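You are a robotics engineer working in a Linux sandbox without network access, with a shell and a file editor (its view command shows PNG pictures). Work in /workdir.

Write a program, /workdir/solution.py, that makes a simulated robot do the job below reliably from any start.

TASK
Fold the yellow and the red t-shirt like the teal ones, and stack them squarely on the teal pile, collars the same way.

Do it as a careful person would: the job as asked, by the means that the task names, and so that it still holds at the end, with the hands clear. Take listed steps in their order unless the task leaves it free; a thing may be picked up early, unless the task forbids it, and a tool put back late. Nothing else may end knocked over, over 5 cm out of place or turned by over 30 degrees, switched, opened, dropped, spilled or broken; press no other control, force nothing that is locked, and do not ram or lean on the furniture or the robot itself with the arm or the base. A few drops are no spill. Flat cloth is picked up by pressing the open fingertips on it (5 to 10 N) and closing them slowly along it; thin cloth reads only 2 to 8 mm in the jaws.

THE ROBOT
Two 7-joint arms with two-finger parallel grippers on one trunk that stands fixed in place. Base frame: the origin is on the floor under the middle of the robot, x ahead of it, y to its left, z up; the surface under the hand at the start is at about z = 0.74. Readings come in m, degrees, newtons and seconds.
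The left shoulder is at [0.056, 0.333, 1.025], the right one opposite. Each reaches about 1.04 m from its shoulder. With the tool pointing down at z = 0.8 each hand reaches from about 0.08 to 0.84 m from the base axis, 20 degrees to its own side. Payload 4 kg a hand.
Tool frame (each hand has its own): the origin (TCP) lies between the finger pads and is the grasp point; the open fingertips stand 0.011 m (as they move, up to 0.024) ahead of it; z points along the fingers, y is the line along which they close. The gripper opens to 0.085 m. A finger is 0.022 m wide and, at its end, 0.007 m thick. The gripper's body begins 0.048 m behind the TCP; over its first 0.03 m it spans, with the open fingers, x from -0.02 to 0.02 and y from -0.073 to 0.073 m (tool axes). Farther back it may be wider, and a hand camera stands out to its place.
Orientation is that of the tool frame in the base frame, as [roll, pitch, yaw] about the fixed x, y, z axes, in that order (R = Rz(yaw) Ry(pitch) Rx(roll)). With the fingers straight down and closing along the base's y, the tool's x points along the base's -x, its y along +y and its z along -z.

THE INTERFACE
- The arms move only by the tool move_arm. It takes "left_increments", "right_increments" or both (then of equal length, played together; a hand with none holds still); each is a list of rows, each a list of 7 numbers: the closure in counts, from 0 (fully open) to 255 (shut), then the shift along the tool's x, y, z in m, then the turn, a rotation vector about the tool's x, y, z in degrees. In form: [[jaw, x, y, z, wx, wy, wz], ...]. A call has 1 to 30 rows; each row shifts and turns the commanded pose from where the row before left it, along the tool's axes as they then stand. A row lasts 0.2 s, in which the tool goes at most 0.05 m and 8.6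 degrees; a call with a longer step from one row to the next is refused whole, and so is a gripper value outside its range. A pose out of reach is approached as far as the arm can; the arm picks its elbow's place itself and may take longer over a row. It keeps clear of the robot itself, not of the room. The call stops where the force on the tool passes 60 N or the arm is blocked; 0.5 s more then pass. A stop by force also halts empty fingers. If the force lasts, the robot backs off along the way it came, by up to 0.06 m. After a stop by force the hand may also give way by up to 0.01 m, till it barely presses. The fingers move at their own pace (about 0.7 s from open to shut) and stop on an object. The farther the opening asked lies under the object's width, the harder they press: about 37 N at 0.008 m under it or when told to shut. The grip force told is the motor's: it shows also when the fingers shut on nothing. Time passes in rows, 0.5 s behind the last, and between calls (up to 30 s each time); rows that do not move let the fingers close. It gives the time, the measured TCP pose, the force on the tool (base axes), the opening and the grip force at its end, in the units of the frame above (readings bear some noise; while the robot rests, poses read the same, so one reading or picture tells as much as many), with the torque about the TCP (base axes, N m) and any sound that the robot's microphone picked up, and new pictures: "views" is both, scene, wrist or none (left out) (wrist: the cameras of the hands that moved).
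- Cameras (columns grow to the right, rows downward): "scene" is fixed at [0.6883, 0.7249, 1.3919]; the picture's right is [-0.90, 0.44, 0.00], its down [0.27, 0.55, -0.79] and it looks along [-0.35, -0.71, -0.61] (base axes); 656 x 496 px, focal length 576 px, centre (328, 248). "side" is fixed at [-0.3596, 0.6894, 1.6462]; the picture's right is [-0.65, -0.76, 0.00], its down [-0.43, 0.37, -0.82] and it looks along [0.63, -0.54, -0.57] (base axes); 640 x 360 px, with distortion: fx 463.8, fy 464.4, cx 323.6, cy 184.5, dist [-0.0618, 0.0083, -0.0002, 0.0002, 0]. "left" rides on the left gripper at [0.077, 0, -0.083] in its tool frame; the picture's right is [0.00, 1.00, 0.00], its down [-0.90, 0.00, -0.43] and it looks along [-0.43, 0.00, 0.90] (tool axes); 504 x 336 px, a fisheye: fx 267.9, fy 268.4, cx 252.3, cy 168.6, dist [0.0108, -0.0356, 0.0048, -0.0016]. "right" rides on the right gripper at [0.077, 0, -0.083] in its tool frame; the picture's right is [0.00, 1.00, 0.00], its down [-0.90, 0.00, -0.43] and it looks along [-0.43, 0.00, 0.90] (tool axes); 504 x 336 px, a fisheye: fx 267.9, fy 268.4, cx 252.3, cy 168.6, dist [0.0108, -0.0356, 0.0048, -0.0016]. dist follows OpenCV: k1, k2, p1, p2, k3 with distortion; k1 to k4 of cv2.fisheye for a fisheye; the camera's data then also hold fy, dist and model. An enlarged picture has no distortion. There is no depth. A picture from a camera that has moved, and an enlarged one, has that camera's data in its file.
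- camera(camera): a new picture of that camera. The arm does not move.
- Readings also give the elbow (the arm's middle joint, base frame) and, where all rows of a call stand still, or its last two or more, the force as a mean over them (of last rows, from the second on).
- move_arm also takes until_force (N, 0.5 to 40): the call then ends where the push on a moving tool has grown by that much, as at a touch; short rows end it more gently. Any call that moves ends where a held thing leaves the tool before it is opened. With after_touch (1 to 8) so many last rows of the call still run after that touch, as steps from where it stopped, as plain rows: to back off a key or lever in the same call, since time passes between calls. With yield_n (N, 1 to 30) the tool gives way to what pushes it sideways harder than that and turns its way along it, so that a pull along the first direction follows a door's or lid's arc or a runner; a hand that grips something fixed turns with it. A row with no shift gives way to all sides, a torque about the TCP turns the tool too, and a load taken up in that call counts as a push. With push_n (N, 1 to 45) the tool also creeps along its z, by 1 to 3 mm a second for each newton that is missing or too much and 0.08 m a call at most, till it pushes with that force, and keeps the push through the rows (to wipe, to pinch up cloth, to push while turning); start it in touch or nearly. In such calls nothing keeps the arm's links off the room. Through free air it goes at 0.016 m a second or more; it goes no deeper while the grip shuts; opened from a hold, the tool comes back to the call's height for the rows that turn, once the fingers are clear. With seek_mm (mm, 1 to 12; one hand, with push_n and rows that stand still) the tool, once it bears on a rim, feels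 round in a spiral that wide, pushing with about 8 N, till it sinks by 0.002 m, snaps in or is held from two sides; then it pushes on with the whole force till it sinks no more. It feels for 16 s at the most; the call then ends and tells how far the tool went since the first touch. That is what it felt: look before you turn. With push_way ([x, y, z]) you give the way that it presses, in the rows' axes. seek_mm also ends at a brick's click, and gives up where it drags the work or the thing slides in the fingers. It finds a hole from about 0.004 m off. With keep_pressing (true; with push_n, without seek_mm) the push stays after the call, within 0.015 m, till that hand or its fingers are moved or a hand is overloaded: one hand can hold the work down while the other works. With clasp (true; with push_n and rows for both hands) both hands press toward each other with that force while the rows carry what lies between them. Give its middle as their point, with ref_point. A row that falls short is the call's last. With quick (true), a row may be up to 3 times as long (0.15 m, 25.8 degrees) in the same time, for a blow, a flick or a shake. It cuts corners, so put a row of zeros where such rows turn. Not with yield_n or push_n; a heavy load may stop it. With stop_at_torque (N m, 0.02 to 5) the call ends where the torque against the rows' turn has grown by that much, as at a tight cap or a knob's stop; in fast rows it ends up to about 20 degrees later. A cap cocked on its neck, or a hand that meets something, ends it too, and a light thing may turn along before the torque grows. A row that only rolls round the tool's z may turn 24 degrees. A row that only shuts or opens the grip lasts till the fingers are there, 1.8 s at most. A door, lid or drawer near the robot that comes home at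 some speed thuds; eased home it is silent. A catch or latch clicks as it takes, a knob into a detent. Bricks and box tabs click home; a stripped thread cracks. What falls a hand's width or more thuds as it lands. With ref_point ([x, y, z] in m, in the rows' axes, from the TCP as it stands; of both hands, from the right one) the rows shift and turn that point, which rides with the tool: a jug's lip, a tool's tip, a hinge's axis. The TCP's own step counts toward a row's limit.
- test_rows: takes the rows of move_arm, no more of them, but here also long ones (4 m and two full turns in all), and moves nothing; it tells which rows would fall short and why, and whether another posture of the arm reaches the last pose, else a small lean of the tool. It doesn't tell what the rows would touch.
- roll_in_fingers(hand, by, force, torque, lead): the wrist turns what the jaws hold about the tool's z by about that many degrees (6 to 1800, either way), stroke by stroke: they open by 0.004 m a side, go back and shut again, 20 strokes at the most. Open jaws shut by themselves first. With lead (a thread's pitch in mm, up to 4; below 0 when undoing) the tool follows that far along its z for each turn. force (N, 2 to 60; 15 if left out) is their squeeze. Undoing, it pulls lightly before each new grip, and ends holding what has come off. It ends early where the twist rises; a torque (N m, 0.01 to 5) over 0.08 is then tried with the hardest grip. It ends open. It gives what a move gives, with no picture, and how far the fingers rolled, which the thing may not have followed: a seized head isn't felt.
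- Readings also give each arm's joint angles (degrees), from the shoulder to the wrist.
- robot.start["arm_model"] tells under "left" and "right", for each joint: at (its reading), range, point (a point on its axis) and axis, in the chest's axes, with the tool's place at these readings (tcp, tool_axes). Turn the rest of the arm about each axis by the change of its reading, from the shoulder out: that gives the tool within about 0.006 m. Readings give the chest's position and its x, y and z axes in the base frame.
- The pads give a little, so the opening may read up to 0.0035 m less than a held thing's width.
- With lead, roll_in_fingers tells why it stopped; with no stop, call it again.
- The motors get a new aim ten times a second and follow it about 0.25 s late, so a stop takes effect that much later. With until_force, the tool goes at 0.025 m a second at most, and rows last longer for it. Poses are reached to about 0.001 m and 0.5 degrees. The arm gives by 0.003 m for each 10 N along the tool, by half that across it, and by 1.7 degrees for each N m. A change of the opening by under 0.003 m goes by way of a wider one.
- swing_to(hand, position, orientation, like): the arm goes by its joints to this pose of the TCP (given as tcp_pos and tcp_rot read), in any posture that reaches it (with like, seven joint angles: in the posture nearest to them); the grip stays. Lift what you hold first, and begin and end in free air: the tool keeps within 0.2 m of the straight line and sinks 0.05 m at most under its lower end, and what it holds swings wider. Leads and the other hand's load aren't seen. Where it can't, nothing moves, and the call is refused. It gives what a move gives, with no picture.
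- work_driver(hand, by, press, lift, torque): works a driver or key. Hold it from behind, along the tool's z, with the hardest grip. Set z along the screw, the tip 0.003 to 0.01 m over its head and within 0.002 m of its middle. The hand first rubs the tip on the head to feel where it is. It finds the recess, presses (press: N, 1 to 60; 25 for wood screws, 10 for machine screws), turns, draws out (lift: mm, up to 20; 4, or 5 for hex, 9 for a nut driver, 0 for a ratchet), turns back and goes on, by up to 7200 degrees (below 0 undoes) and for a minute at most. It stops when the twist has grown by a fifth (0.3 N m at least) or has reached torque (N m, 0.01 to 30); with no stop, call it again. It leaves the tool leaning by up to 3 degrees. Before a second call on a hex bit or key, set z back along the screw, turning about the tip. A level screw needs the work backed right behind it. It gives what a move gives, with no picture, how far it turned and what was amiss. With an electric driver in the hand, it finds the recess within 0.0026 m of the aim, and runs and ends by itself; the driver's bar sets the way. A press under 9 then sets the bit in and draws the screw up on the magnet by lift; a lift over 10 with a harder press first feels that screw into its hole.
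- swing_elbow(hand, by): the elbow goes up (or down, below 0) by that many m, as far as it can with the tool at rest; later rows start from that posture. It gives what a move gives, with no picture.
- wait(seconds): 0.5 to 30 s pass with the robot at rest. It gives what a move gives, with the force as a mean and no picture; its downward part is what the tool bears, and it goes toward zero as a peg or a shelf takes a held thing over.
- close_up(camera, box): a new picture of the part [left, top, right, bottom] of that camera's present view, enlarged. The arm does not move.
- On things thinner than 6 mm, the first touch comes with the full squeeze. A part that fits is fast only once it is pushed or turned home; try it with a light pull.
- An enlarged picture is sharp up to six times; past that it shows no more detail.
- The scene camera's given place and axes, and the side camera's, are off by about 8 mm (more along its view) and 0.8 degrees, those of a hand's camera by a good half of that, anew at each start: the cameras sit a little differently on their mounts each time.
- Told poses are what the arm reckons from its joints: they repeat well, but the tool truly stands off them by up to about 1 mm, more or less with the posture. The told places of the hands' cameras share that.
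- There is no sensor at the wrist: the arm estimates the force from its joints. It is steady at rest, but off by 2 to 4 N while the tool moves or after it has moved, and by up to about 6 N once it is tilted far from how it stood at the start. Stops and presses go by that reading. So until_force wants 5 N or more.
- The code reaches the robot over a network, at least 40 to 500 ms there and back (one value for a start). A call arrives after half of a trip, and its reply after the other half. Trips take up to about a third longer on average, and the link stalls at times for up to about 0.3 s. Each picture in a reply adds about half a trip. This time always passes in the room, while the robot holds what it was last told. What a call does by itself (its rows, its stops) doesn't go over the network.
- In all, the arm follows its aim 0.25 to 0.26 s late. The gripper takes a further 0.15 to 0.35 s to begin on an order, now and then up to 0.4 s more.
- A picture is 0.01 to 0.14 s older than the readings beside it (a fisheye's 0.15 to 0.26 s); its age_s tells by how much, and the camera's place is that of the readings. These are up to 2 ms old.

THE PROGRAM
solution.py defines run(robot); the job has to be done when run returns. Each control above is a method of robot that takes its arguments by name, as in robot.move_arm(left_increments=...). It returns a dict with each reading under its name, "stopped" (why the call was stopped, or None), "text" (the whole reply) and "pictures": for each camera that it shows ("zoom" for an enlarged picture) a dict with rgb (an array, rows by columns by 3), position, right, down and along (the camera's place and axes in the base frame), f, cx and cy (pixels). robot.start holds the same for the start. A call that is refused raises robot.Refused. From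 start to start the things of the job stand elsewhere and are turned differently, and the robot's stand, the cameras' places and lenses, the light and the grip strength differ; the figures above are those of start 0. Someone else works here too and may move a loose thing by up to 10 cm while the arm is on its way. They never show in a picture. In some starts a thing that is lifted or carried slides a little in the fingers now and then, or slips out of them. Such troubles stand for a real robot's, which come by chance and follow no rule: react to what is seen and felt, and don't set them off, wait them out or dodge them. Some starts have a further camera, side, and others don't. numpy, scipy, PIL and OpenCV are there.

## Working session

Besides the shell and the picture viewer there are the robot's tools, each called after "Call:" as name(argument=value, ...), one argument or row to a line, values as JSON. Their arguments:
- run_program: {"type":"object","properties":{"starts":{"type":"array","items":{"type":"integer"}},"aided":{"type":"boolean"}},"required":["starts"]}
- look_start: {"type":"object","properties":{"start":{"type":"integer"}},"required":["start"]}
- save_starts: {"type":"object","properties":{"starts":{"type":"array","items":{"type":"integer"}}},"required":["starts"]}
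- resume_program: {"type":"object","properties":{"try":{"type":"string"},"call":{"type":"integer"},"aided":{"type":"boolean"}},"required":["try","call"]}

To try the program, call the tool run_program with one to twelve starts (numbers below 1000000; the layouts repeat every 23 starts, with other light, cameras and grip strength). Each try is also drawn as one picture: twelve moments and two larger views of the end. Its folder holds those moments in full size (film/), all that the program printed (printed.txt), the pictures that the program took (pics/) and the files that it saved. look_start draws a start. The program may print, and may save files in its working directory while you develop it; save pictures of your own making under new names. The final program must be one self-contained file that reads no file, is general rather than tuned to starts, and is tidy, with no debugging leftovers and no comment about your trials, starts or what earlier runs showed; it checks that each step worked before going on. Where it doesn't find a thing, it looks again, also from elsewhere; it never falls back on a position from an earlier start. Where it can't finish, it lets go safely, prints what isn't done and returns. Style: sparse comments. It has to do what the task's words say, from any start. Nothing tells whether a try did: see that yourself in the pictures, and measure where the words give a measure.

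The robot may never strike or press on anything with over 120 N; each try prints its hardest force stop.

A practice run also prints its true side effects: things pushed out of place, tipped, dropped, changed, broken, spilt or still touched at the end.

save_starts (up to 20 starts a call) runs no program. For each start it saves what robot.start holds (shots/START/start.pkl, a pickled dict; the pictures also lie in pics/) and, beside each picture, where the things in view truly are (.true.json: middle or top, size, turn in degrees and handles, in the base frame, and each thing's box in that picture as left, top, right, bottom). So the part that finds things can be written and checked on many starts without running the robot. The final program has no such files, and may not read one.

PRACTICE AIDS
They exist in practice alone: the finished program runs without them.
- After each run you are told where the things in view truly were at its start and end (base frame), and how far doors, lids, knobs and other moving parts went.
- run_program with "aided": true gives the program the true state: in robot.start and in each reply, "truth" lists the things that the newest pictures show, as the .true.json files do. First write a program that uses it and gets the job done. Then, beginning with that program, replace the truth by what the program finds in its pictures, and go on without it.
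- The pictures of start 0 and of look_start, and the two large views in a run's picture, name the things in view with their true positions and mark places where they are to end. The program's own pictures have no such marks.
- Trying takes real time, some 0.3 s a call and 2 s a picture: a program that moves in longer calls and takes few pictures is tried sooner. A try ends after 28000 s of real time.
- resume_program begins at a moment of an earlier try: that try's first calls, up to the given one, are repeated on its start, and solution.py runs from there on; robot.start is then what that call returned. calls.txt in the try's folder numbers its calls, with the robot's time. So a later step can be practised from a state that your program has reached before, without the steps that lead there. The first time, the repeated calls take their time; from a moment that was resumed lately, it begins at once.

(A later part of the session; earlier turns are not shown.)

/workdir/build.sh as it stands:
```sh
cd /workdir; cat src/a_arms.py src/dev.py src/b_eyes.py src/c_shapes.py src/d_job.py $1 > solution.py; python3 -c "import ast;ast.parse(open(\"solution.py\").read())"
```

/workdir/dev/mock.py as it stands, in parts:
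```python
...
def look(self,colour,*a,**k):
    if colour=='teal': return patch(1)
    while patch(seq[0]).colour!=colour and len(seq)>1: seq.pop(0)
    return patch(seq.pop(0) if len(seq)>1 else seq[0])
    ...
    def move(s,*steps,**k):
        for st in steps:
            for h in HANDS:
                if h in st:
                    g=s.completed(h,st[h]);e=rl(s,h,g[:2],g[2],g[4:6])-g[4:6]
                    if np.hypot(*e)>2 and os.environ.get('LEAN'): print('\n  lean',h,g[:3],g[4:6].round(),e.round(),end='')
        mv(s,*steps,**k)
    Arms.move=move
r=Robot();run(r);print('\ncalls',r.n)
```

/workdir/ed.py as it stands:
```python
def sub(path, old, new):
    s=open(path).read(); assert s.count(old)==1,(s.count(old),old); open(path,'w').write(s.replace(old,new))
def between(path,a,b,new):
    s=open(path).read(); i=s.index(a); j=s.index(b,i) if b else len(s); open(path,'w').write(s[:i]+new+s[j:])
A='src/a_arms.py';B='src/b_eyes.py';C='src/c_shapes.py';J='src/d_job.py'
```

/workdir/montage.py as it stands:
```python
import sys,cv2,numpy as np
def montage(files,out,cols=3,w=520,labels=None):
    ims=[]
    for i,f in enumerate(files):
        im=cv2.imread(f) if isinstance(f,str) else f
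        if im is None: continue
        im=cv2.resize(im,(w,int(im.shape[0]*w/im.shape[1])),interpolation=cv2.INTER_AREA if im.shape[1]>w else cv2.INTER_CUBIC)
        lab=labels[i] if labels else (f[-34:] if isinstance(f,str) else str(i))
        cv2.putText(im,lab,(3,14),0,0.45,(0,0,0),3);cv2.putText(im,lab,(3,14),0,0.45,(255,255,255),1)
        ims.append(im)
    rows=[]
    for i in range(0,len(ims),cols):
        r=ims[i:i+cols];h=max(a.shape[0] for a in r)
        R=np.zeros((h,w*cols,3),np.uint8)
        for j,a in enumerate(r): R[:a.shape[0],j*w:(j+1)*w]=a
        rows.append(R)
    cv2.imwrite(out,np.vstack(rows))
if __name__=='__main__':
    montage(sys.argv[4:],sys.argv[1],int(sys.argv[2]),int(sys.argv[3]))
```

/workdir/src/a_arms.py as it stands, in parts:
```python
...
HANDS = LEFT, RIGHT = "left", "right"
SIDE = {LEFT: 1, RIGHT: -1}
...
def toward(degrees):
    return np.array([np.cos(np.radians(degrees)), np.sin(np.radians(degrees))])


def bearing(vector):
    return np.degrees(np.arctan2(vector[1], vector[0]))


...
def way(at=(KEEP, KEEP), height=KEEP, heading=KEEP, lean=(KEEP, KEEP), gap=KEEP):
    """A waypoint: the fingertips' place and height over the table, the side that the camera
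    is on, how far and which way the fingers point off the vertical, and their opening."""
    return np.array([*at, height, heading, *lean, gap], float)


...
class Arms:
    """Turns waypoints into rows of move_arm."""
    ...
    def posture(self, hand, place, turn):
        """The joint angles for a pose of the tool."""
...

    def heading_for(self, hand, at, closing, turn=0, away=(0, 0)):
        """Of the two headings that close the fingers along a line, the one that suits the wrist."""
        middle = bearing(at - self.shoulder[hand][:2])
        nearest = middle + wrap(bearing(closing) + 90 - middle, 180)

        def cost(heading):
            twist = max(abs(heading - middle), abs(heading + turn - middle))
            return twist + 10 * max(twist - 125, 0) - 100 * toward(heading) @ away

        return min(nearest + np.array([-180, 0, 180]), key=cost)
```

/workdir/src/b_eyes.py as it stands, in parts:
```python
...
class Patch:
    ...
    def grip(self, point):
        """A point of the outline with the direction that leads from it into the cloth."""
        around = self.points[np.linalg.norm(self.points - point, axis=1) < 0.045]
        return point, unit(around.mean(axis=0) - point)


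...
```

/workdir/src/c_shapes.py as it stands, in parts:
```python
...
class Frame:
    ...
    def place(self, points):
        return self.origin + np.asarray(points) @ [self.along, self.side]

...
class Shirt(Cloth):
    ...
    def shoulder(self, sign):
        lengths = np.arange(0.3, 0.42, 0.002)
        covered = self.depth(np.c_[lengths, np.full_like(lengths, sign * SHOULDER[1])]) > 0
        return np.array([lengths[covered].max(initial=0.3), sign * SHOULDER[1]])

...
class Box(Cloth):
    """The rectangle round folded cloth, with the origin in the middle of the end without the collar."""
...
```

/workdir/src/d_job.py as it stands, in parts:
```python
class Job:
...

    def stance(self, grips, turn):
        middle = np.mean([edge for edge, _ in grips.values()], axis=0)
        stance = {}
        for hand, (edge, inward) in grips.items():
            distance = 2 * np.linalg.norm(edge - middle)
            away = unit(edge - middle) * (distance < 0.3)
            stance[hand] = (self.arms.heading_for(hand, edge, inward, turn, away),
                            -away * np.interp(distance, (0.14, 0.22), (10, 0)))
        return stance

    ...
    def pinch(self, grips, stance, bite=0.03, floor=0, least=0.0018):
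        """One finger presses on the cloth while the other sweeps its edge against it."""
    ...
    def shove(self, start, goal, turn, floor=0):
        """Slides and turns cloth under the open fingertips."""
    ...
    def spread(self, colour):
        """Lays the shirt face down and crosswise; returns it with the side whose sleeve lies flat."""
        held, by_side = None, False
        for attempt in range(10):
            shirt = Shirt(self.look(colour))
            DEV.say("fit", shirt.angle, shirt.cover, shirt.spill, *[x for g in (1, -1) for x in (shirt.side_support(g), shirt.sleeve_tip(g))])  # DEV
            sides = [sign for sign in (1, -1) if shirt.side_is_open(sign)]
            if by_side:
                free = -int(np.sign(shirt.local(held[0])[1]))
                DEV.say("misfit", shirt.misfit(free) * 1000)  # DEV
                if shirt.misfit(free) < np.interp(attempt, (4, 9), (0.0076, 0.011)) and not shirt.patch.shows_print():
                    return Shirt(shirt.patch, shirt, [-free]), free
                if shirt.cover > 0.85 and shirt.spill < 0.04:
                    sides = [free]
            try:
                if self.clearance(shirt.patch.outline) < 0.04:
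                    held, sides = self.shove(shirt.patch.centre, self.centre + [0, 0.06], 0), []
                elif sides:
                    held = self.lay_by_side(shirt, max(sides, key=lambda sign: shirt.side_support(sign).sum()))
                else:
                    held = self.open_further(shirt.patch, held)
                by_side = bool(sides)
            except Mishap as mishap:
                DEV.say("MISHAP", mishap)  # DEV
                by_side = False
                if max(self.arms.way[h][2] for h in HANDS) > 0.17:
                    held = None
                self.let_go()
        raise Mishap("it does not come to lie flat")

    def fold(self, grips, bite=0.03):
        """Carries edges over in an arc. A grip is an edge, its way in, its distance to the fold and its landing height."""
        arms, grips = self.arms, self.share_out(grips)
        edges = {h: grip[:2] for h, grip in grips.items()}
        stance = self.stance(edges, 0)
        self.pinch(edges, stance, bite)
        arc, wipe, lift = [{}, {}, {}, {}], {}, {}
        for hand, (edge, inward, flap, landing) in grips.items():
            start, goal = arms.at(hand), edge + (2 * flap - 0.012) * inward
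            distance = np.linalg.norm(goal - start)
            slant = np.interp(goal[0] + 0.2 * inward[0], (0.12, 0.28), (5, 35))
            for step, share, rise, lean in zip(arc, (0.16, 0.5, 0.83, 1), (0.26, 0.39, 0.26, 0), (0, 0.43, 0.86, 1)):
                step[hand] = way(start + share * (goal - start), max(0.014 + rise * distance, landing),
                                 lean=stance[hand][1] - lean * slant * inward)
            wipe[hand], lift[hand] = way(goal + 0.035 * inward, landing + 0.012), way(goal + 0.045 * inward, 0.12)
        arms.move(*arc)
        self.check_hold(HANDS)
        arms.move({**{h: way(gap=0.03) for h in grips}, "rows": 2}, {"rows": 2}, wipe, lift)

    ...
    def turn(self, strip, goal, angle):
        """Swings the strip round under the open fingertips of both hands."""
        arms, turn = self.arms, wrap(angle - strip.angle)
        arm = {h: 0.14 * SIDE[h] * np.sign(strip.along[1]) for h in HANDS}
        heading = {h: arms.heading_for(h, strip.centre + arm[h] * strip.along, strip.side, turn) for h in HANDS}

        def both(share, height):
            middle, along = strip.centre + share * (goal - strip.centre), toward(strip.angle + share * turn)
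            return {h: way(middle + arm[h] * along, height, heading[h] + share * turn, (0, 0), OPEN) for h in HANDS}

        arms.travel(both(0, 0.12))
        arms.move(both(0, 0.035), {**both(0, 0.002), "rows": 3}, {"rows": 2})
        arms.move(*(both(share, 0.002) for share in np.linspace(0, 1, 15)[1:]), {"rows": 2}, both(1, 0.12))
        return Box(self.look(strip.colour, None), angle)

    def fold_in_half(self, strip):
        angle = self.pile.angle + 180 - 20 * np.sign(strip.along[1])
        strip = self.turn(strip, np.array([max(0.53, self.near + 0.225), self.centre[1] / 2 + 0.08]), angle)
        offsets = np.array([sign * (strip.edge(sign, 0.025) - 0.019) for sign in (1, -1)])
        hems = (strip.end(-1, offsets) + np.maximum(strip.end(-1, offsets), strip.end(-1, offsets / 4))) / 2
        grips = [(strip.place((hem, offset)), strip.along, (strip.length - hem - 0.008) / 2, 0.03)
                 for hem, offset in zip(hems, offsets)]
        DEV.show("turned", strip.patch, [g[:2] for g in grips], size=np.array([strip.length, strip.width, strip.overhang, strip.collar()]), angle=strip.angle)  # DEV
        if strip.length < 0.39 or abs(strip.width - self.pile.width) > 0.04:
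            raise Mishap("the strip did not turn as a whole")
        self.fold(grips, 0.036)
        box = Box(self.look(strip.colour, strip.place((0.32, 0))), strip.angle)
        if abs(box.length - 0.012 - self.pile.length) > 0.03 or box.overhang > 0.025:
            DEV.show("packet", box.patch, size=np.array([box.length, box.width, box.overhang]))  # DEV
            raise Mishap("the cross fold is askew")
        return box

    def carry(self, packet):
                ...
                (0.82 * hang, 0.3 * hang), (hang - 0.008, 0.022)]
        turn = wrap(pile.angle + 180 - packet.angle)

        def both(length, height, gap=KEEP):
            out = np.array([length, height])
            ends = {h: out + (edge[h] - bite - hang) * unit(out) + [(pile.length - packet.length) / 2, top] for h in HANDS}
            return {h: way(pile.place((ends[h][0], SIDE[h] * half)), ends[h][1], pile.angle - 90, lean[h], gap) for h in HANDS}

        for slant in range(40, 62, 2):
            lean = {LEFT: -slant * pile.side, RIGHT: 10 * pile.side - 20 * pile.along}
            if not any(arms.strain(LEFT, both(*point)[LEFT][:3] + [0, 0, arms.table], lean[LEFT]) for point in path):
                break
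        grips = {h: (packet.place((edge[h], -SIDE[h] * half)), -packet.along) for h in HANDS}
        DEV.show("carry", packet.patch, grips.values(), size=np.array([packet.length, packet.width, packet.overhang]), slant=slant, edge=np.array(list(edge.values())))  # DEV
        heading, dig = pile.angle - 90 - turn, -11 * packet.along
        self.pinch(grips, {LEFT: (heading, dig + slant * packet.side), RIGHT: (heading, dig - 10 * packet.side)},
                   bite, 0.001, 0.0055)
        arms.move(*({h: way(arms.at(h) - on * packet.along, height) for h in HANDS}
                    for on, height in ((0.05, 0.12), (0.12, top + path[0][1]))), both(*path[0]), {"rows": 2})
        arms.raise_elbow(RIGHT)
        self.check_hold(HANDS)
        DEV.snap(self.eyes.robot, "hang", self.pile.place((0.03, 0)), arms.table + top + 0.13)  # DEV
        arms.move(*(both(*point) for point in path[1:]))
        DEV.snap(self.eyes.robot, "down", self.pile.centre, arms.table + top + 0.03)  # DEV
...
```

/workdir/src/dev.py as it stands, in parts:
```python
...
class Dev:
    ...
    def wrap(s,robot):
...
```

```bash
cd /workdir && python3 - <<'EOF'
from ed import *
sub(J,'(strip.length - hem - 0.008) / 2','(strip.length - hem - 0.03) / 2')
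sub(J,'''        box = Box(self.look(strip.colour, strip.place((0.32, 0))), strip.angle)
''','''        goal = np.array([0.72, self.centre[1] - 0.07])
        self.shove(strip.place((0.25, 0)), goal, wrap(self.pile.angle + 165 - strip.angle))
        box = Box(self.look(strip.colour, goal + 0.07 * strip.along), self.pile.angle + 165)
''')
sub(J,'ends[h][1], pile.angle - 90, lean[h], gap)','ends[h][1], pile.angle - 90 * SIDE[h], lean[h], gap)')
sub(J,'''        heading, dig = pile.angle - 90 - turn, -11 * packet.along
        self.pinch(grips, {LEFT: (heading, dig + slant * packet.side), RIGHT: (heading, dig - 10 * packet.side)},''',
'''        heading, dig = pile.angle - turn, -11 * packet.along
        self.pinch(grips, {LEFT: (heading - 90, dig + slant * packet.side), RIGHT: (heading + 90, dig - 10 * packet.side)},''')
sub(J,'for slant in range(40, 62, 2):','for slant in range(38, 56, 2):')
sub(J,'for attempt in range(10):','for attempt in range(16):')
sub(J,'np.interp(attempt, (4, 9), (0.0076, 0.011))','np.interp(attempt, (4, 15), (0.0078, 0.011))')
sub('dev/mock.py',"        mv(s,*steps,**k)","""        mv(s,*steps,**k)
    pl=Arms.plan
    def plan(s,step,hands,pace):
        r=pl(s,step,hands,pace)
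        for h in hands:
            q=s.posture(h,*s.pose[h])
            if abs(q[6])>155 or q[5]>112 or q[5]<8: print('\\n  JOINT',h,s.way[h][:6],q.round(),end='')
        return r
    Arms.plan=plan""")
EOF
sh build.sh && python3 dev/mock.py
```

```text
pile lay lay side fold 
  JOINT right [ 0.491 -0.14   0.034 81.918 29.723 -4.221] [ 22.  38. -24. 126. -82. -37. 132.]
  JOINT left [  0.421   0.185   0.016 -98.082  24.144  -3.429] [ 12.  35. -23. 139. -59. -25. 130.]
  JOINT right [ 0.478 -0.138  0.014 81.918 34.562 -4.908] [ 28.  43. -22. 131. -69. -44. 112.]
  JOINT left [  0.421   0.185   0.016 -98.082  24.144  -3.429] [ 11.  34. -24. 139. -62. -25. 133.]
  JOINT right [ 0.478 -0.138  0.014 81.918 34.562 -4.908] [ 28.  42. -23. 131. -71. -44. 114.]
  JOINT left [  0.421   0.185   0.016 -98.082  24.144  -3.429] [ 11.  34. -24. 139. -62. -25. 133.]
  JOINT right [ 0.478 -0.138  0.014 81.918 34.562 -4.908] [ 28.  42. -23. 131. -71. -44. 114.]
  JOINT left [  0.387   0.19    0.028 -98.082  24.144  -3.429] [ 10.  30. -28. 139. -85. -23. 153.]
  JOINT right [ 0.443 -0.133  0.026 81.918 34.562 -4.908] [ 32.  39. -24. 134. -75. -45. 112.]fold strip turned 
  JOINT right [   0.534    0.017    0.158 -109.606    8.917    7.431] [  23.   37.  -24.   81.   18.   54. -159.]
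  JOINT right [   0.419    0.058    0.11  -109.606   14.845    5.32 ] [ 36.  34. -26. 100.  37.  42. 168.]
  JOINT left [  0.404   0.203   0.03   70.394  18.539 -17.211] [   3.   29.   -9.  138.   66.   -9. -147.]
  JOINT left [  0.404   0.203   0.03   70.394  18.539 -17.211] [   2.   28.   -9.  138.   71.   -9. -152.]
  JOINT left [  0.404   0.203   0.03   70.394  18.539 -17.211] [   2.   28.   -9.  138.   71.   -9. -152.]pile carry 
  JOINT left [   0.359    0.215    0.1   -110.493   -2.999  -39.446] [ -2.  30.  18. 127. -55.  59. 174.]
  JOINT left [   0.359    0.215    0.026 -110.493   -2.999  -39.446] [  -6.   42.   14.  129.  -65.   52. -172.]
  JOINT left [   0.359    0.215    0.001 -110.493   -2.999  -39.446] [  -7.   46.   12.  129.  -69.   50. -167.]
  JOINT left [   0.359    0.215    0.001 -110.493   -2.999  -39.446] [  -7.   46.   12.  129.  -69.   50. -167.]
  JOINT left [   0.386    0.205    0.001 -110.493   -2.999  -39.446] [  -5.   47.   11.  124.  -67.   51. -172.]
  JOINT left [   0.386    0.205    0.001 -110.493   -2.999  -39.446] [  -5.   47.   11.  124.  -67.   51. -172.]
  JOINT left [   0.359    0.215    0.004 -110.493   -2.999  -39.446] [  -7.   46.   13.  129.  -68.   50. -167.]
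  JOINT left [   0.359    0.215    0.03  -110.493   -2.999  -39.446] [  -6.   41.   14.  129.  -64.   52. -173.]
  JOINT left [   0.37     0.211    0.03  -110.493   -2.999  -39.446] [  -5.   42.   13.  127.  -64.   52. -175.]
  JOINT left [   0.37     0.211    0.026 -110.493   -2.999  -39.446] [  -5.   42.   13.  127.  -65.   52. -174.]
  JOINT left [   0.37     0.211    0.001 -110.493   -2.999  -39.446] [  -6.   46.   12.  127.  -68.   50. -169.]
  JOINT left [   0.37     0.211    0.001 -110.493   -2.999  -39.446] [  -6.   46.   12.  127.  -68.   50. -169.]
  JOINT left [   0.397    0.201    0.001 -110.493   -2.999  -39.446] [  -5.   47.   11.  122.  -67.   51. -175.]
  JOINT left [   0.397    0.201    0.001 -110.493   -2.999  -39.446] [  -5.   47.   11.  122.  -67.   51. -175.]
  JOINT left [   0.444    0.183    0.12  -110.493   -2.999  -39.446] [ -1.  33.  11. 112. -52.  62. 158.]placed placed placed lay lay lay side fold 
  JOINT right [ 0.507 -0.132  0.036 83.948 29.932 -3.174] [ 21.  39. -24. 124. -83. -35. 136.]
  JOINT left [  0.431   0.19    0.016 -96.052  25.812  -2.737] [ 12.  36. -23. 139. -57. -27. 126.]
  JOINT right [ 0.493 -0.131  0.014 83.948 34.805 -3.69 ] [ 27.  44. -22. 129. -68. -43. 116.]
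  JOINT left [  0.431   0.19    0.016 -96.052  25.812  -2.737] [ 11.  35. -24. 139. -59. -26. 128.]
  JOINT right [ 0.493 -0.131  0.014 83.948 34.805 -3.69 ] [ 26.  42. -23. 129. -70. -42. 118.]
  JOINT left [  0.431   0.19    0.016 -96.052  25.812  -2.737] [ 11.  35. -24. 139. -59. -26. 128.]
  JOINT right [ 0.493 -0.131  0.014 83.948 34.805 -3.69 ] [ 26.  42. -23. 129. -70. -42. 118.]
  JOINT left [  0.396   0.193   0.028 -96.052  25.812  -2.737] [ 10.  31. -28. 138. -84. -24. 150.]
  JOINT right [ 0.458 -0.127  0.026 83.948 34.805 -3.69 ] [ 30.  40. -24. 133. -73. -44. 115.]fold strip turned 
  JOINT right [   0.536    0.019    0.159 -110.081    9.059    7.323] [  23.   37.  -24.   81.   18.   54. -160.]
  JOINT right [   0.421    0.061    0.111 -110.081   15.142    5.099] [ 36.  34. -26.  99.  37.  42. 167.]
  JOINT left [  0.406   0.205   0.03   69.919  19.    -17.581] [   2.   29.   -8.  139.   65.  -11. -144.]
  JOINT left [  0.406   0.205   0.03   69.919  19.    -17.581] [   2.   29.   -8.  138.   70.  -10. -149.]
  JOINT left [  0.406   0.205   0.03   69.919  19.    -17.581] [   2.   29.   -8.  138.   70.  -10. -149.]carry 
  JOINT left [   0.359    0.215    0.1   -110.493   -2.999  -39.446] [ -2.  30.  18. 127. -55.  59. 174.]
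  JOINT left [   0.359    0.215    0.026 -110.493   -2.999  -39.446] [  -6.   42.   14.  129.  -65.   52. -172.]
  JOINT left [   0.359    0.215    0.001 -110.493   -2.999  -39.446] [  -7.   46.   12.  129.  -69.   50. -167.]
  JOINT left [   0.359    0.215    0.001 -110.493   -2.999  -39.446] [  -7.   46.   12.  129.  -69.   50. -167.]
  JOINT left [   0.386    0.205    0.001 -110.493   -2.999  -39.446] [  -5.   47.   11.  124.  -67.   51. -172.]
  JOINT left [   0.386    0.205    0.001 -110.493   -2.999  -39.446] [  -5.   47.   11.  124.  -67.   51. -172.]
  JOINT left [   0.359    0.215    0.004 -110.493   -2.999  -39.446] [  -7.   46.   13.  129.  -68.   50. -167.]
  JOINT left [   0.359    0.215    0.03  -110.493   -2.999  -39.446] [  -6.   41.   14.  129.  -64.   52. -173.]
  JOINT left [   0.37     0.211    0.03  -110.493   -2.999  -39.446] [  -5.   42.   13.  127.  -64.   52. -175.]
  JOINT left [   0.37     0.211    0.026 -110.493   -2.999  -39.446] [  -5.   42.   13.  127.  -65.   52. -174.]
  JOINT left [   0.37     0.211    0.001 -110.493   -2.999  -39.446] [  -6.   46.   12.  127.  -68.   50. -169.]
  JOINT left [   0.37     0.211    0.001 -110.493   -2.999  -39.446] [  -6.   46.   12.  127.  -68.   50. -169.]
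  JOINT left [   0.397    0.201    0.001 -110.493   -2.999  -39.446] [  -5.   47.   11.  122.  -67.   51. -175.]
  JOINT left [   0.397    0.201    0.001 -110.493   -2.999  -39.446] [  -5.   47.   11.  122.  -67.   51. -175.]
  JOINT left [   0.444    0.183    0.12  -110.493   -2.999  -39.446] [ -1.  33.  11. 112. -52.  62. 158.]placed placed placed 
calls 126
```

```bash
cd /workdir && for s in 026_start24 026_start26 025_start24; do awk '/_turned/{t=1} /^pinch/{if(t){n=2}; t=0; next} n>0{print; n--}' runs/$s/log.txt | sed 's/real=[0-9]* //'| cut -c1-230; done; python3 - <<'EOF'
from ed import *
sub(A,'''    def heading_for(self, hand, at, closing, turn=0, away=(0, 0)):''','''    def heading_for(self, hand, at, goal, closing, turn=0, away=(0, 0)):''')
sub(A,'''        middle = bearing(at - self.shoulder[hand][:2])
        nearest = middle + wrap(bearing(closing) + 90 - middle, 180)
''','''        first, last = (bearing(place - self.shoulder[hand][:2]) for place in (at, goal))
        nearest = first + wrap(bearing(closing) + 90 - first, 180)
''')
sub(A,'max(abs(heading - middle), abs(heading + turn - middle))','max(abs(heading - first), abs(heading + turn - last))')
sub(J,'def stance(self, grips, turn):','def stance(self, grips, turn=0, advance=0):')
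sub(J,'heading_for(hand, edge, inward, turn, away)','heading_for(hand, edge, edge + advance * inward, inward, turn, away)')
sub(J,'stance = self.stance(edges, 0)','stance = self.stance(edges, advance=sum(grip[2] for grip in grips.values()))')
sub(J,'arms.heading_for(h, strip.centre + arm[h] * strip.along, strip.side, turn) for h in HANDS}','''arms.heading_for(h, strip.centre + arm[h] * strip.along, goal + arm[h] * toward(angle),
                                       strip.side, turn) for h in HANDS}''')
sub('dev/mock.py',"if abs(q[6])>155 or q[5]>112 or q[5]<8: print","if (abs(q[6])>155 or q[5]>112) and q[5]>0 and s.way[h][5]>-30: print")
EOF
sh build.sh && python3 dev/mock.py
```

```text
  [123] n12 t=360.2 l [0.372 0.248 0.794] e[-1 -1 -1] w2.9 F[0 0 0] q[-17  30 -25 138  -8   6 -64] r [0.321 0.107 0.795] e[ 0  1 -1] w4.0 F[0 0 1] q[  75   40   18  105  -10   26 -165]
  [124] n7 t=362.6 l [0.33  0.264 0.886] e[-1 -1 -2] w30.1 F[ 1 -1  1] q[-32   9 -34 137 -17  28 -56] r [0.279 0.123 0.886] e[ 0  1 -1] w30.1 F[0 0 0] q[  93   33   35  101  -17   42 -163]
  [159] n13 t=470.8 l [0.372 0.252 0.795] e[-2 -1 -1] w2.1 F[0 0 0] q[-17  30 -24 138  -8   5 -65] r [0.319 0.105 0.796] e[0 1 1] w2.7 F[1 1 2] q[  75   40   18  104  -10   28 -165]
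  [160] n7 t=473.1 l [0.33  0.268 0.887] e[-1 -1 -1] w30.0 F[ 1  0 -1] q[-32   9 -34 137 -16  28 -56] r [0.276 0.121 0.887] e[-1  1  0] w30.0 F[0 1 2] q[  92   32   35  101  -16   43 -163]
  [123] n14 t=347.4 l [0.361 0.195 0.796] e[-1  2  0] w2.3 F[1 0 0] q[ -2  29 -21 138  -3   4 -82] r [0.312 0.076 0.795] e[0 0 0] w2.3 F[-2  0  0] q[  73   37   17  111  -16   23 -156]
  [124] n7 t=349.9 l [0.32  0.21  0.888] e[0 1 0] w30.4 F[0 0 1] q[-16   8 -32 137 -13  26 -73] r [0.27  0.093 0.886] e[-1  1 -1] w30.4 F[0 1 0] q[  88   28   30  107  -14   38 -162]
  [244] n15 t=678.5 l [0.362 0.203 0.794] e[ 0  1 -2] w2.0 F[2 0 1] q[ -5  30 -22 138  -5   4 -77] r [0.298 0.081 0.796] e[-1 -1  1] w3.2 F[1 1 1] q[  71   37   15  111  -16   24 -158]
  [245] n7 t=680.8 l [0.32  0.219 0.886] e[ 0  1 -1] w30.1 F[1 0 1] q[-18   8 -31 138 -15  26 -69] r [0.257 0.098 0.887] e[-1 -1  1] w30.1 F[ 1 -1  1] q[  90   28   31  107  -18   39 -161]
pile lay lay side fold fold strip turned pile carry placed placed placed lay lay lay side fold fold strip turned carry placed placed placed 
calls 126
```

Call:
run_program(
  starts=[23,24,25,26,30,31,33,41],
  aided=true,
)

```text
start 23: the program ran to its end; ended at 851 s after 291 calls; force stops 0; side effects: none; picture: runs/027_start23/film.png
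truly, at the start (base frame, m): yellow t-shirt middle [0.498, 0.366, 0.766], its own corners (two of the hem, then the upper outer ends) [[0.517, 0.364, 0.741], [0.468, 0.41, 0.741], [0.437, 0.438, 0.745], [0.582, 0.314, 0.741]], the middle of its top edge [0.465, 0.476, 0.741], 24% lying open; red t-shirt middle [0.628, -0.416, 0.766], its own corners (two of the hem, then the upper outer ends) [[0.647, -0.416, 0.741], [0.597, -0.373, 0.741], [0.564, -0.345, 0.745], [0.714, -0.465, 0.741]], the middle of its top edge [0.591, -0.307, 0.741], 24% lying open; folded teal t-shirt middle [0.335, -0.385, 0.771], turned -89.0 degrees; folded teal t-shirt middle [0.345, -0.381, 0.75], turned -91.0 degrees
truly, at the end (base frame, m): yellow t-shirt middle [0.316, -0.385, 0.792], its own corners (two of the hem, then the upper outer ends) [[0.419, -0.384, 0.791], [0.439, -0.411, 0.796], [0.304, -0.475, 0.79], [0.318, -0.431, 0.802]], the middle of its top edge [0.403, -0.372, 0.794], 28% lying open; red t-shirt middle [0.317, -0.386, 0.816], its own corners (two of the hem, then the upper outer ends) [[0.422, -0.343, 0.822], [0.44, -0.414, 0.813], [0.324, -0.34, 0.827], [0.336, -0.302, 0.826]], the middle of its top edge [0.401, -0.402, 0.81], 27% lying open

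start 24: the program ran to its end; ended at 794 s after 301 calls; force stops 0; side effects: none; picture: runs/027_start24/film.png
truly, at the start (base frame, m): yellow t-shirt middle [0.526, 0.305, 0.766], its own corners (two of the hem, then the upper outer ends) [[0.541, 0.293, 0.741], [0.525, 0.358, 0.741], [0.515, 0.399, 0.745], [0.568, 0.215, 0.741]], the middle of its top edge [0.559, 0.415, 0.741], 24% lying open; red t-shirt middle [0.749, -0.368, 0.766], its own corners (two of the hem, then the upper outer ends) [[0.766, -0.359, 0.741], [0.7, -0.347, 0.741], [0.658, -0.34, 0.745], [0.848, -0.365, 0.741]], the middle of its top edge [0.661, -0.293, 0.741], 24% lying open; folded teal t-shirt middle [0.435, -0.385, 0.771], turned -89.0 degrees; folded teal t-shirt middle [0.445, -0.38, 0.75], turned -91.0 degrees
truly, at the end (base frame, m): yellow t-shirt middle [0.424, -0.383, 0.793], its own corners (two of the hem, then the upper outer ends) [[0.551, -0.356, 0.786], [0.528, -0.414, 0.791], [0.432, -0.484, 0.788], [0.418, -0.418, 0.802]], the middle of its top edge [0.508, -0.394, 0.795], 27% lying open; red t-shirt middle [0.421, -0.389, 0.817], its own corners (two of the hem, then the upper outer ends) [[0.544, -0.342, 0.804], [0.51, -0.429, 0.811], [0.436, -0.46, 0.816], [0.421, -0.443, 0.828]], the middle of its top edge [0.501, -0.388, 0.812], 26% lying open

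start 25: the program ran to its end; ended at 768 s after 264 calls; force stops 0; side effects: none; picture: runs/027_start25/film.png
truly, at the start (base frame, m): yellow t-shirt middle [0.634, 0.244, 0.766], its own corners (two of the hem, then the upper outer ends) [[0.653, 0.242, 0.741], [0.605, 0.288, 0.741], [0.574, 0.317, 0.745], [0.717, 0.19, 0.741]], the middle of its top edge [0.603, 0.354, 0.741], 24% lying open; red t-shirt middle [0.797, -0.461, 0.766], its own corners (two of the hem, then the upper outer ends) [[0.816, -0.467, 0.741], [0.778, -0.412, 0.741], [0.754, -0.377, 0.745], [0.868, -0.53, 0.741]], the middle of its top edge [0.79, -0.347, 0.741], 24% lying open; folded teal t-shirt middle [0.485, -0.484, 0.771], turned -89.0 degrees; folded teal t-shirt middle [0.495, -0.48, 0.75], turned -91.0 degrees
truly, at the end (base frame, m): yellow t-shirt middle [0.468, -0.494, 0.793], its own corners (two of the hem, then the upper outer ends) [[0.544, -0.425, 0.804], [0.574, -0.503, 0.8], [0.486, -0.586, 0.792], [0.483, -0.528, 0.798]], the middle of its top edge [0.546, -0.499, 0.805], 26% lying open; red t-shirt middle [0.465, -0.485, 0.816], its own corners (two of the hem, then the upper outer ends) [[0.575, -0.451, 0.827], [0.581, -0.506, 0.821], [0.481, -0.584, 0.804], [0.474, -0.521, 0.83]], the middle of its top edge [0.551, -0.475, 0.829], 28% lying open

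start 26: the program ran to its end; ended at 807 s after 304 calls; force stops 0; side effects: none; picture: runs/027_start26/film.png
truly, at the start (base frame, m): yellow t-shirt middle [0.482, 0.319, 0.766], its own corners (two of the hem, then the upper outer ends) [[0.497, 0.307, 0.741], [0.481, 0.372, 0.741], [0.471, 0.413, 0.745], [0.525, 0.229, 0.741]], the middle of its top edge [0.515, 0.429, 0.741], 24% lying open; red t-shirt middle [0.756, -0.397, 0.766], its own corners (two of the hem, then the upper outer ends) [[0.775, -0.398, 0.741], [0.725, -0.354, 0.741], [0.693, -0.326, 0.745], [0.841, -0.447, 0.741]], the middle of its top edge [0.72, -0.288, 0.741], 24% lying open; folded teal t-shirt middle [0.435, -0.385, 0.771], turned -89.0 degrees; folded teal t-shirt middle [0.445, -0.381, 0.75], turned -91.0 degrees
truly, at the end (base frame, m): yellow t-shirt middle [0.413, -0.381, 0.793], its own corners (two of the hem, then the upper outer ends) [[0.529, -0.32, 0.8], [0.538, -0.414, 0.799], [0.412, -0.473, 0.783], [0.396, -0.408, 0.802]], the middle of its top edge [0.499, -0.393, 0.793], 29% lying open; red t-shirt middle [0.414, -0.385, 0.816], its own corners (two of the hem, then the upper outer ends) [[0.522, -0.334, 0.82], [0.52, -0.404, 0.813], [0.42, -0.347, 0.831], [0.437, -0.313, 0.827]], the middle of its top edge [0.5, -0.376, 0.812], 28% lying open

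start 30: the program ran to its end; ended at 845 s after 309 calls; force stops 0; side effects: none; picture: runs/027_start30/film.png
truly, at the start (base frame, m): yellow t-shirt middle [0.394, 0.291, 0.766], its own corners (two of the hem, then the upper outer ends) [[0.413, 0.287, 0.741], [0.371, 0.339, 0.741], [0.344, 0.372, 0.745], [0.47, 0.228, 0.741]], the middle of its top edge [0.378, 0.405, 0.741], 24% lying open; red t-shirt middle [0.64, -0.368, 0.766], its own corners (two of the hem, then the upper outer ends) [[0.658, -0.362, 0.741], [0.595, -0.34, 0.741], [0.555, -0.327, 0.745], [0.738, -0.381, 0.741]], the middle of its top edge [0.565, -0.281, 0.741], 24% lying open; folded teal t-shirt middle [0.335, -0.385, 0.771], turned -89.0 degrees
truly, at the end (base frame, m): yellow t-shirt middle [0.309, -0.34, 0.786], its own corners (two of the hem, then the upper outer ends) [[0.437, -0.361, 0.797], [0.416, -0.41, 0.789], [0.233, -0.277, 0.772], [0.262, -0.293, 0.783]], the middle of its top edge [0.33, -0.228, 0.742], 31% lying open; red t-shirt middle [0.33, -0.34, 0.806], its own corners (two of the hem, then the upper outer ends) [[0.414, -0.368, 0.811], [0.422, -0.412, 0.801], [0.39, -0.313, 0.801], [0.394, -0.256, 0.778]], the middle of its top edge [0.352, -0.227, 0.752], 29% lying open

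start 31: the program ran to its end; ended at 908 s after 310 calls; force stops 0; side effects: none; picture: runs/027_start31/film.png
truly, at the start (base frame, m): yellow t-shirt middle [0.464, 0.407, 0.766], its own corners (two of the hem, then the upper outer ends) [[0.483, 0.406, 0.741], [0.432, 0.449, 0.741], [0.399, 0.475, 0.745], [0.551, 0.36, 0.741]], the middle of its top edge [0.424, 0.514, 0.741], 24% lying open; red t-shirt middle [0.694, -0.265, 0.766], its own corners (two of the hem, then the upper outer ends) [[0.713, -0.262, 0.741], [0.656, -0.227, 0.741], [0.619, -0.206, 0.745], [0.787, -0.298, 0.741]], the middle of its top edge [0.64, -0.163, 0.741], 24% lying open; folded teal t-shirt middle [0.385, -0.335, 0.771], turned -89.0 degrees; folded teal t-shirt middle [0.395, -0.33, 0.75], turned -91.0 degrees
truly, at the end (base frame, m): yellow t-shirt middle [0.363, -0.342, 0.792], its own corners (two of the hem, then the upper outer ends) [[0.455, -0.27, 0.8], [0.482, -0.391, 0.79], [0.384, -0.411, 0.794], [0.378, -0.384, 0.798]], the middle of its top edge [0.45, -0.333, 0.789], 27% lying open; red t-shirt middle [0.372, -0.342, 0.814], its own corners (two of the hem, then the upper outer ends) [[0.477, -0.292, 0.818], [0.504, -0.355, 0.807], [0.39, -0.413, 0.809], [0.369, -0.377, 0.824]], the middle of its top edge [0.45, -0.337, 0.802], 26% lying open

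start 33: the program ran to its end; ended at 432 s after 195 calls; force stops 0; side effects: none; picture: runs/027_start33/film.png
truly, at the start (base frame, m): yellow t-shirt middle [0.609, 0.334, 0.766], its own corners (two of the hem, then the upper outer ends) [[0.628, 0.33, 0.741], [0.586, 0.382, 0.741], [0.56, 0.415, 0.745], [0.685, 0.27, 0.741]], the middle of its top edge [0.593, 0.448, 0.741], 24% lying open; red t-shirt middle [0.746, -0.377, 0.766], its own corners (two of the hem, then the upper outer ends) [[0.765, -0.374, 0.741], [0.707, -0.342, 0.741], [0.669, -0.322, 0.745], [0.841, -0.406, 0.741]], the middle of its top edge [0.687, -0.278, 0.741], 24% lying open; folded teal t-shirt middle [0.435, -0.385, 0.771], turned -89.0 degrees; folded teal t-shirt middle [0.445, -0.381, 0.75], turned -91.0 degrees
truly, at the end (base frame, m): yellow t-shirt middle [0.627, 0.002, 0.745], its own corners (two of the hem, then the upper outer ends) [[0.377, -0.071, 0.757], [0.456, 0.179, 0.747], [0.8, 0.201, 0.748], [0.62, -0.21, 0.741]], the middle of its top edge [0.822, -0.066, 0.745], 87% lying open; red t-shirt middle [0.746, -0.377, 0.766], its own corners (two of the hem, then the upper outer ends) [[0.765, -0.374, 0.741], [0.707, -0.342, 0.741], [0.669, -0.322, 0.745], [0.841, -0.406, 0.741]], the middle of its top edge [0.687, -0.278, 0.741], 24% lying open

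start 41: the program ran to its end; ended at 902 s after 322 calls; force stops 0; side effects: none; picture: runs/027_start41/film.png
truly, at the start (base frame, m): yellow t-shirt middle [0.662, 0.359, 0.766], its own corners (two of the hem, then the upper outer ends) [[0.68, 0.357, 0.741], [0.631, 0.403, 0.741], [0.6, 0.431, 0.745], [0.746, 0.307, 0.741]], the middle of its top edge [0.628, 0.469, 0.741], 24% lying open; red t-shirt middle [0.806, -0.37, 0.766], its own corners (two of the hem, then the upper outer ends) [[0.824, -0.368, 0.741], [0.768, -0.332, 0.741], [0.733, -0.309, 0.745], [0.898, -0.406, 0.741]], the middle of its top edge [0.754, -0.267, 0.741], 24% lying open; folded teal t-shirt middle [0.485, -0.335, 0.771], turned -89.0 degrees; folded teal t-shirt middle [0.495, -0.331, 0.75], turned -91.0 degrees
truly, at the end (base frame, m): yellow t-shirt middle [0.482, -0.37, 0.791], its own corners (two of the hem, then the upper outer ends) [[0.601, -0.309, 0.791], [0.606, -0.408, 0.8], [0.482, -0.328, 0.798], [0.5, -0.298, 0.791]], the middle of its top edge [0.574, -0.38, 0.787], 30% lying open; red t-shirt middle [0.451, -0.304, 0.798], its own corners (two of the hem, then the upper outer ends) [[0.568, -0.335, 0.805], [0.579, -0.382, 0.809], [0.424, -0.227, 0.778], [0.354, -0.238, 0.741]], the middle of its top edge [0.489, -0.221, 0.752], 31% lying open
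```

```bash
cd /workdir; for s in 23 24 25 26 30 31 41; do echo -n "$s: "; awk '/_carry/{t=1;printf " | "} /_hang/{t=0} t&&/^pinch/{printf $0" "}' runs/027_start$s/log.txt; echo; done; grep -v '^  \[' runs/027_start33/log.txt | grep -v '^fit' | cut -c1-100 | sed -n 8,20p; python3 - <<'EOF'
import cv2,glob
from montage import montage
fs=[]
for s in (23,24,25,30,31):
    a=sorted(glob.glob(f'runs/027_start{s}/v*.jpg'))
    for i,f in enumerate(a):
        if 'carry' in f: fs+=[a[i],a[i+1],a[i+3],a[i+4]]
montage([cv2.resize(cv2.imread(f),(240,240),interpolation=cv2.INTER_AREA) for f in fs],'tmp/m.png',8,240,[f[14:] for f in fs])
EOF
```

```text
23:  | pinch 7.7 6.5 pinch 3.6 4.4 pinch 3.6 3.6 pinch 2.7 2.7 pinch 4.1 2.7 pinch 2.7 2.4 pinch 3.6 3.2 pinch 3.6 3.6  | pinch 6.0 6.8 
24:  | pinch 4.9 7.6 pinch 7.6 pinch 4.9 2.9 pinch 4.0 3.2 pinch 3.6 2.3 pinch 2.9 2.3 pinch 4.0 2.3 pinch 4.3 5.9  | pinch 8.8 6.5 
25:  | pinch 7.7 6.7 pinch 3.5 4.0 pinch 3.2 2.9 pinch 2.4 3.5 pinch 4.5 3.5 pinch 1.6 3.2 pinch 3.2  | pinch 7.2 7.2 
26:  | pinch 4.5 6.3 pinch 6.9 pinch 3.6 2.4 pinch 2.4 3.3 pinch 2.1 2.4 pinch 2.4 3.6 pinch 3.3 2.4 pinch 3.3 2.4  | pinch 6.0 7.2 
30:  | pinch 4.3 6.5 pinch 6.8 pinch 3.7 3.7 pinch 3.7 3.1 pinch 3.1 3.1 pinch 2.8 2.5 pinch 4.0 2.8 pinch 4.0 3.7  | pinch 5.9 5.9 
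31:  | pinch 5.6 7.1 pinch 3.2 2.7 pinch 4.4 4.4 pinch 3.2 3.2 pinch 2.7 2.7 pinch 4.4 2.7 pinch 3.6 3.6  | pinch 8.0 8.3 
41:  | pinch 6.7 8.1 pinch 3.9 3.6 pinch 3.1 3.6 pinch 3.1 2.8 pinch 2.5 3.9 pinch 3.6 2.8 pinch 3.6 4.8  | pinch 5.3 5.9 pinch 6.7 
span 0.278
SHOW v03_lay yellow call 65 flip False top 0.78
pinch 4.0 4.0
span 0.509
SHOW v04_lay yellow call 77 flip False top 0.765
pinch 0.0 2.9
pinch 2.3
span 0.284
SHOW v05_side yellow call 91 flip False top 0.768
REFUSED swing_to it found no way there; nothing moved
REFUSED swing_to it found no way there; nothing moved
MISHAP the arm fell short
SHOW v06_side yellow call 98 flip False top 0.768
```

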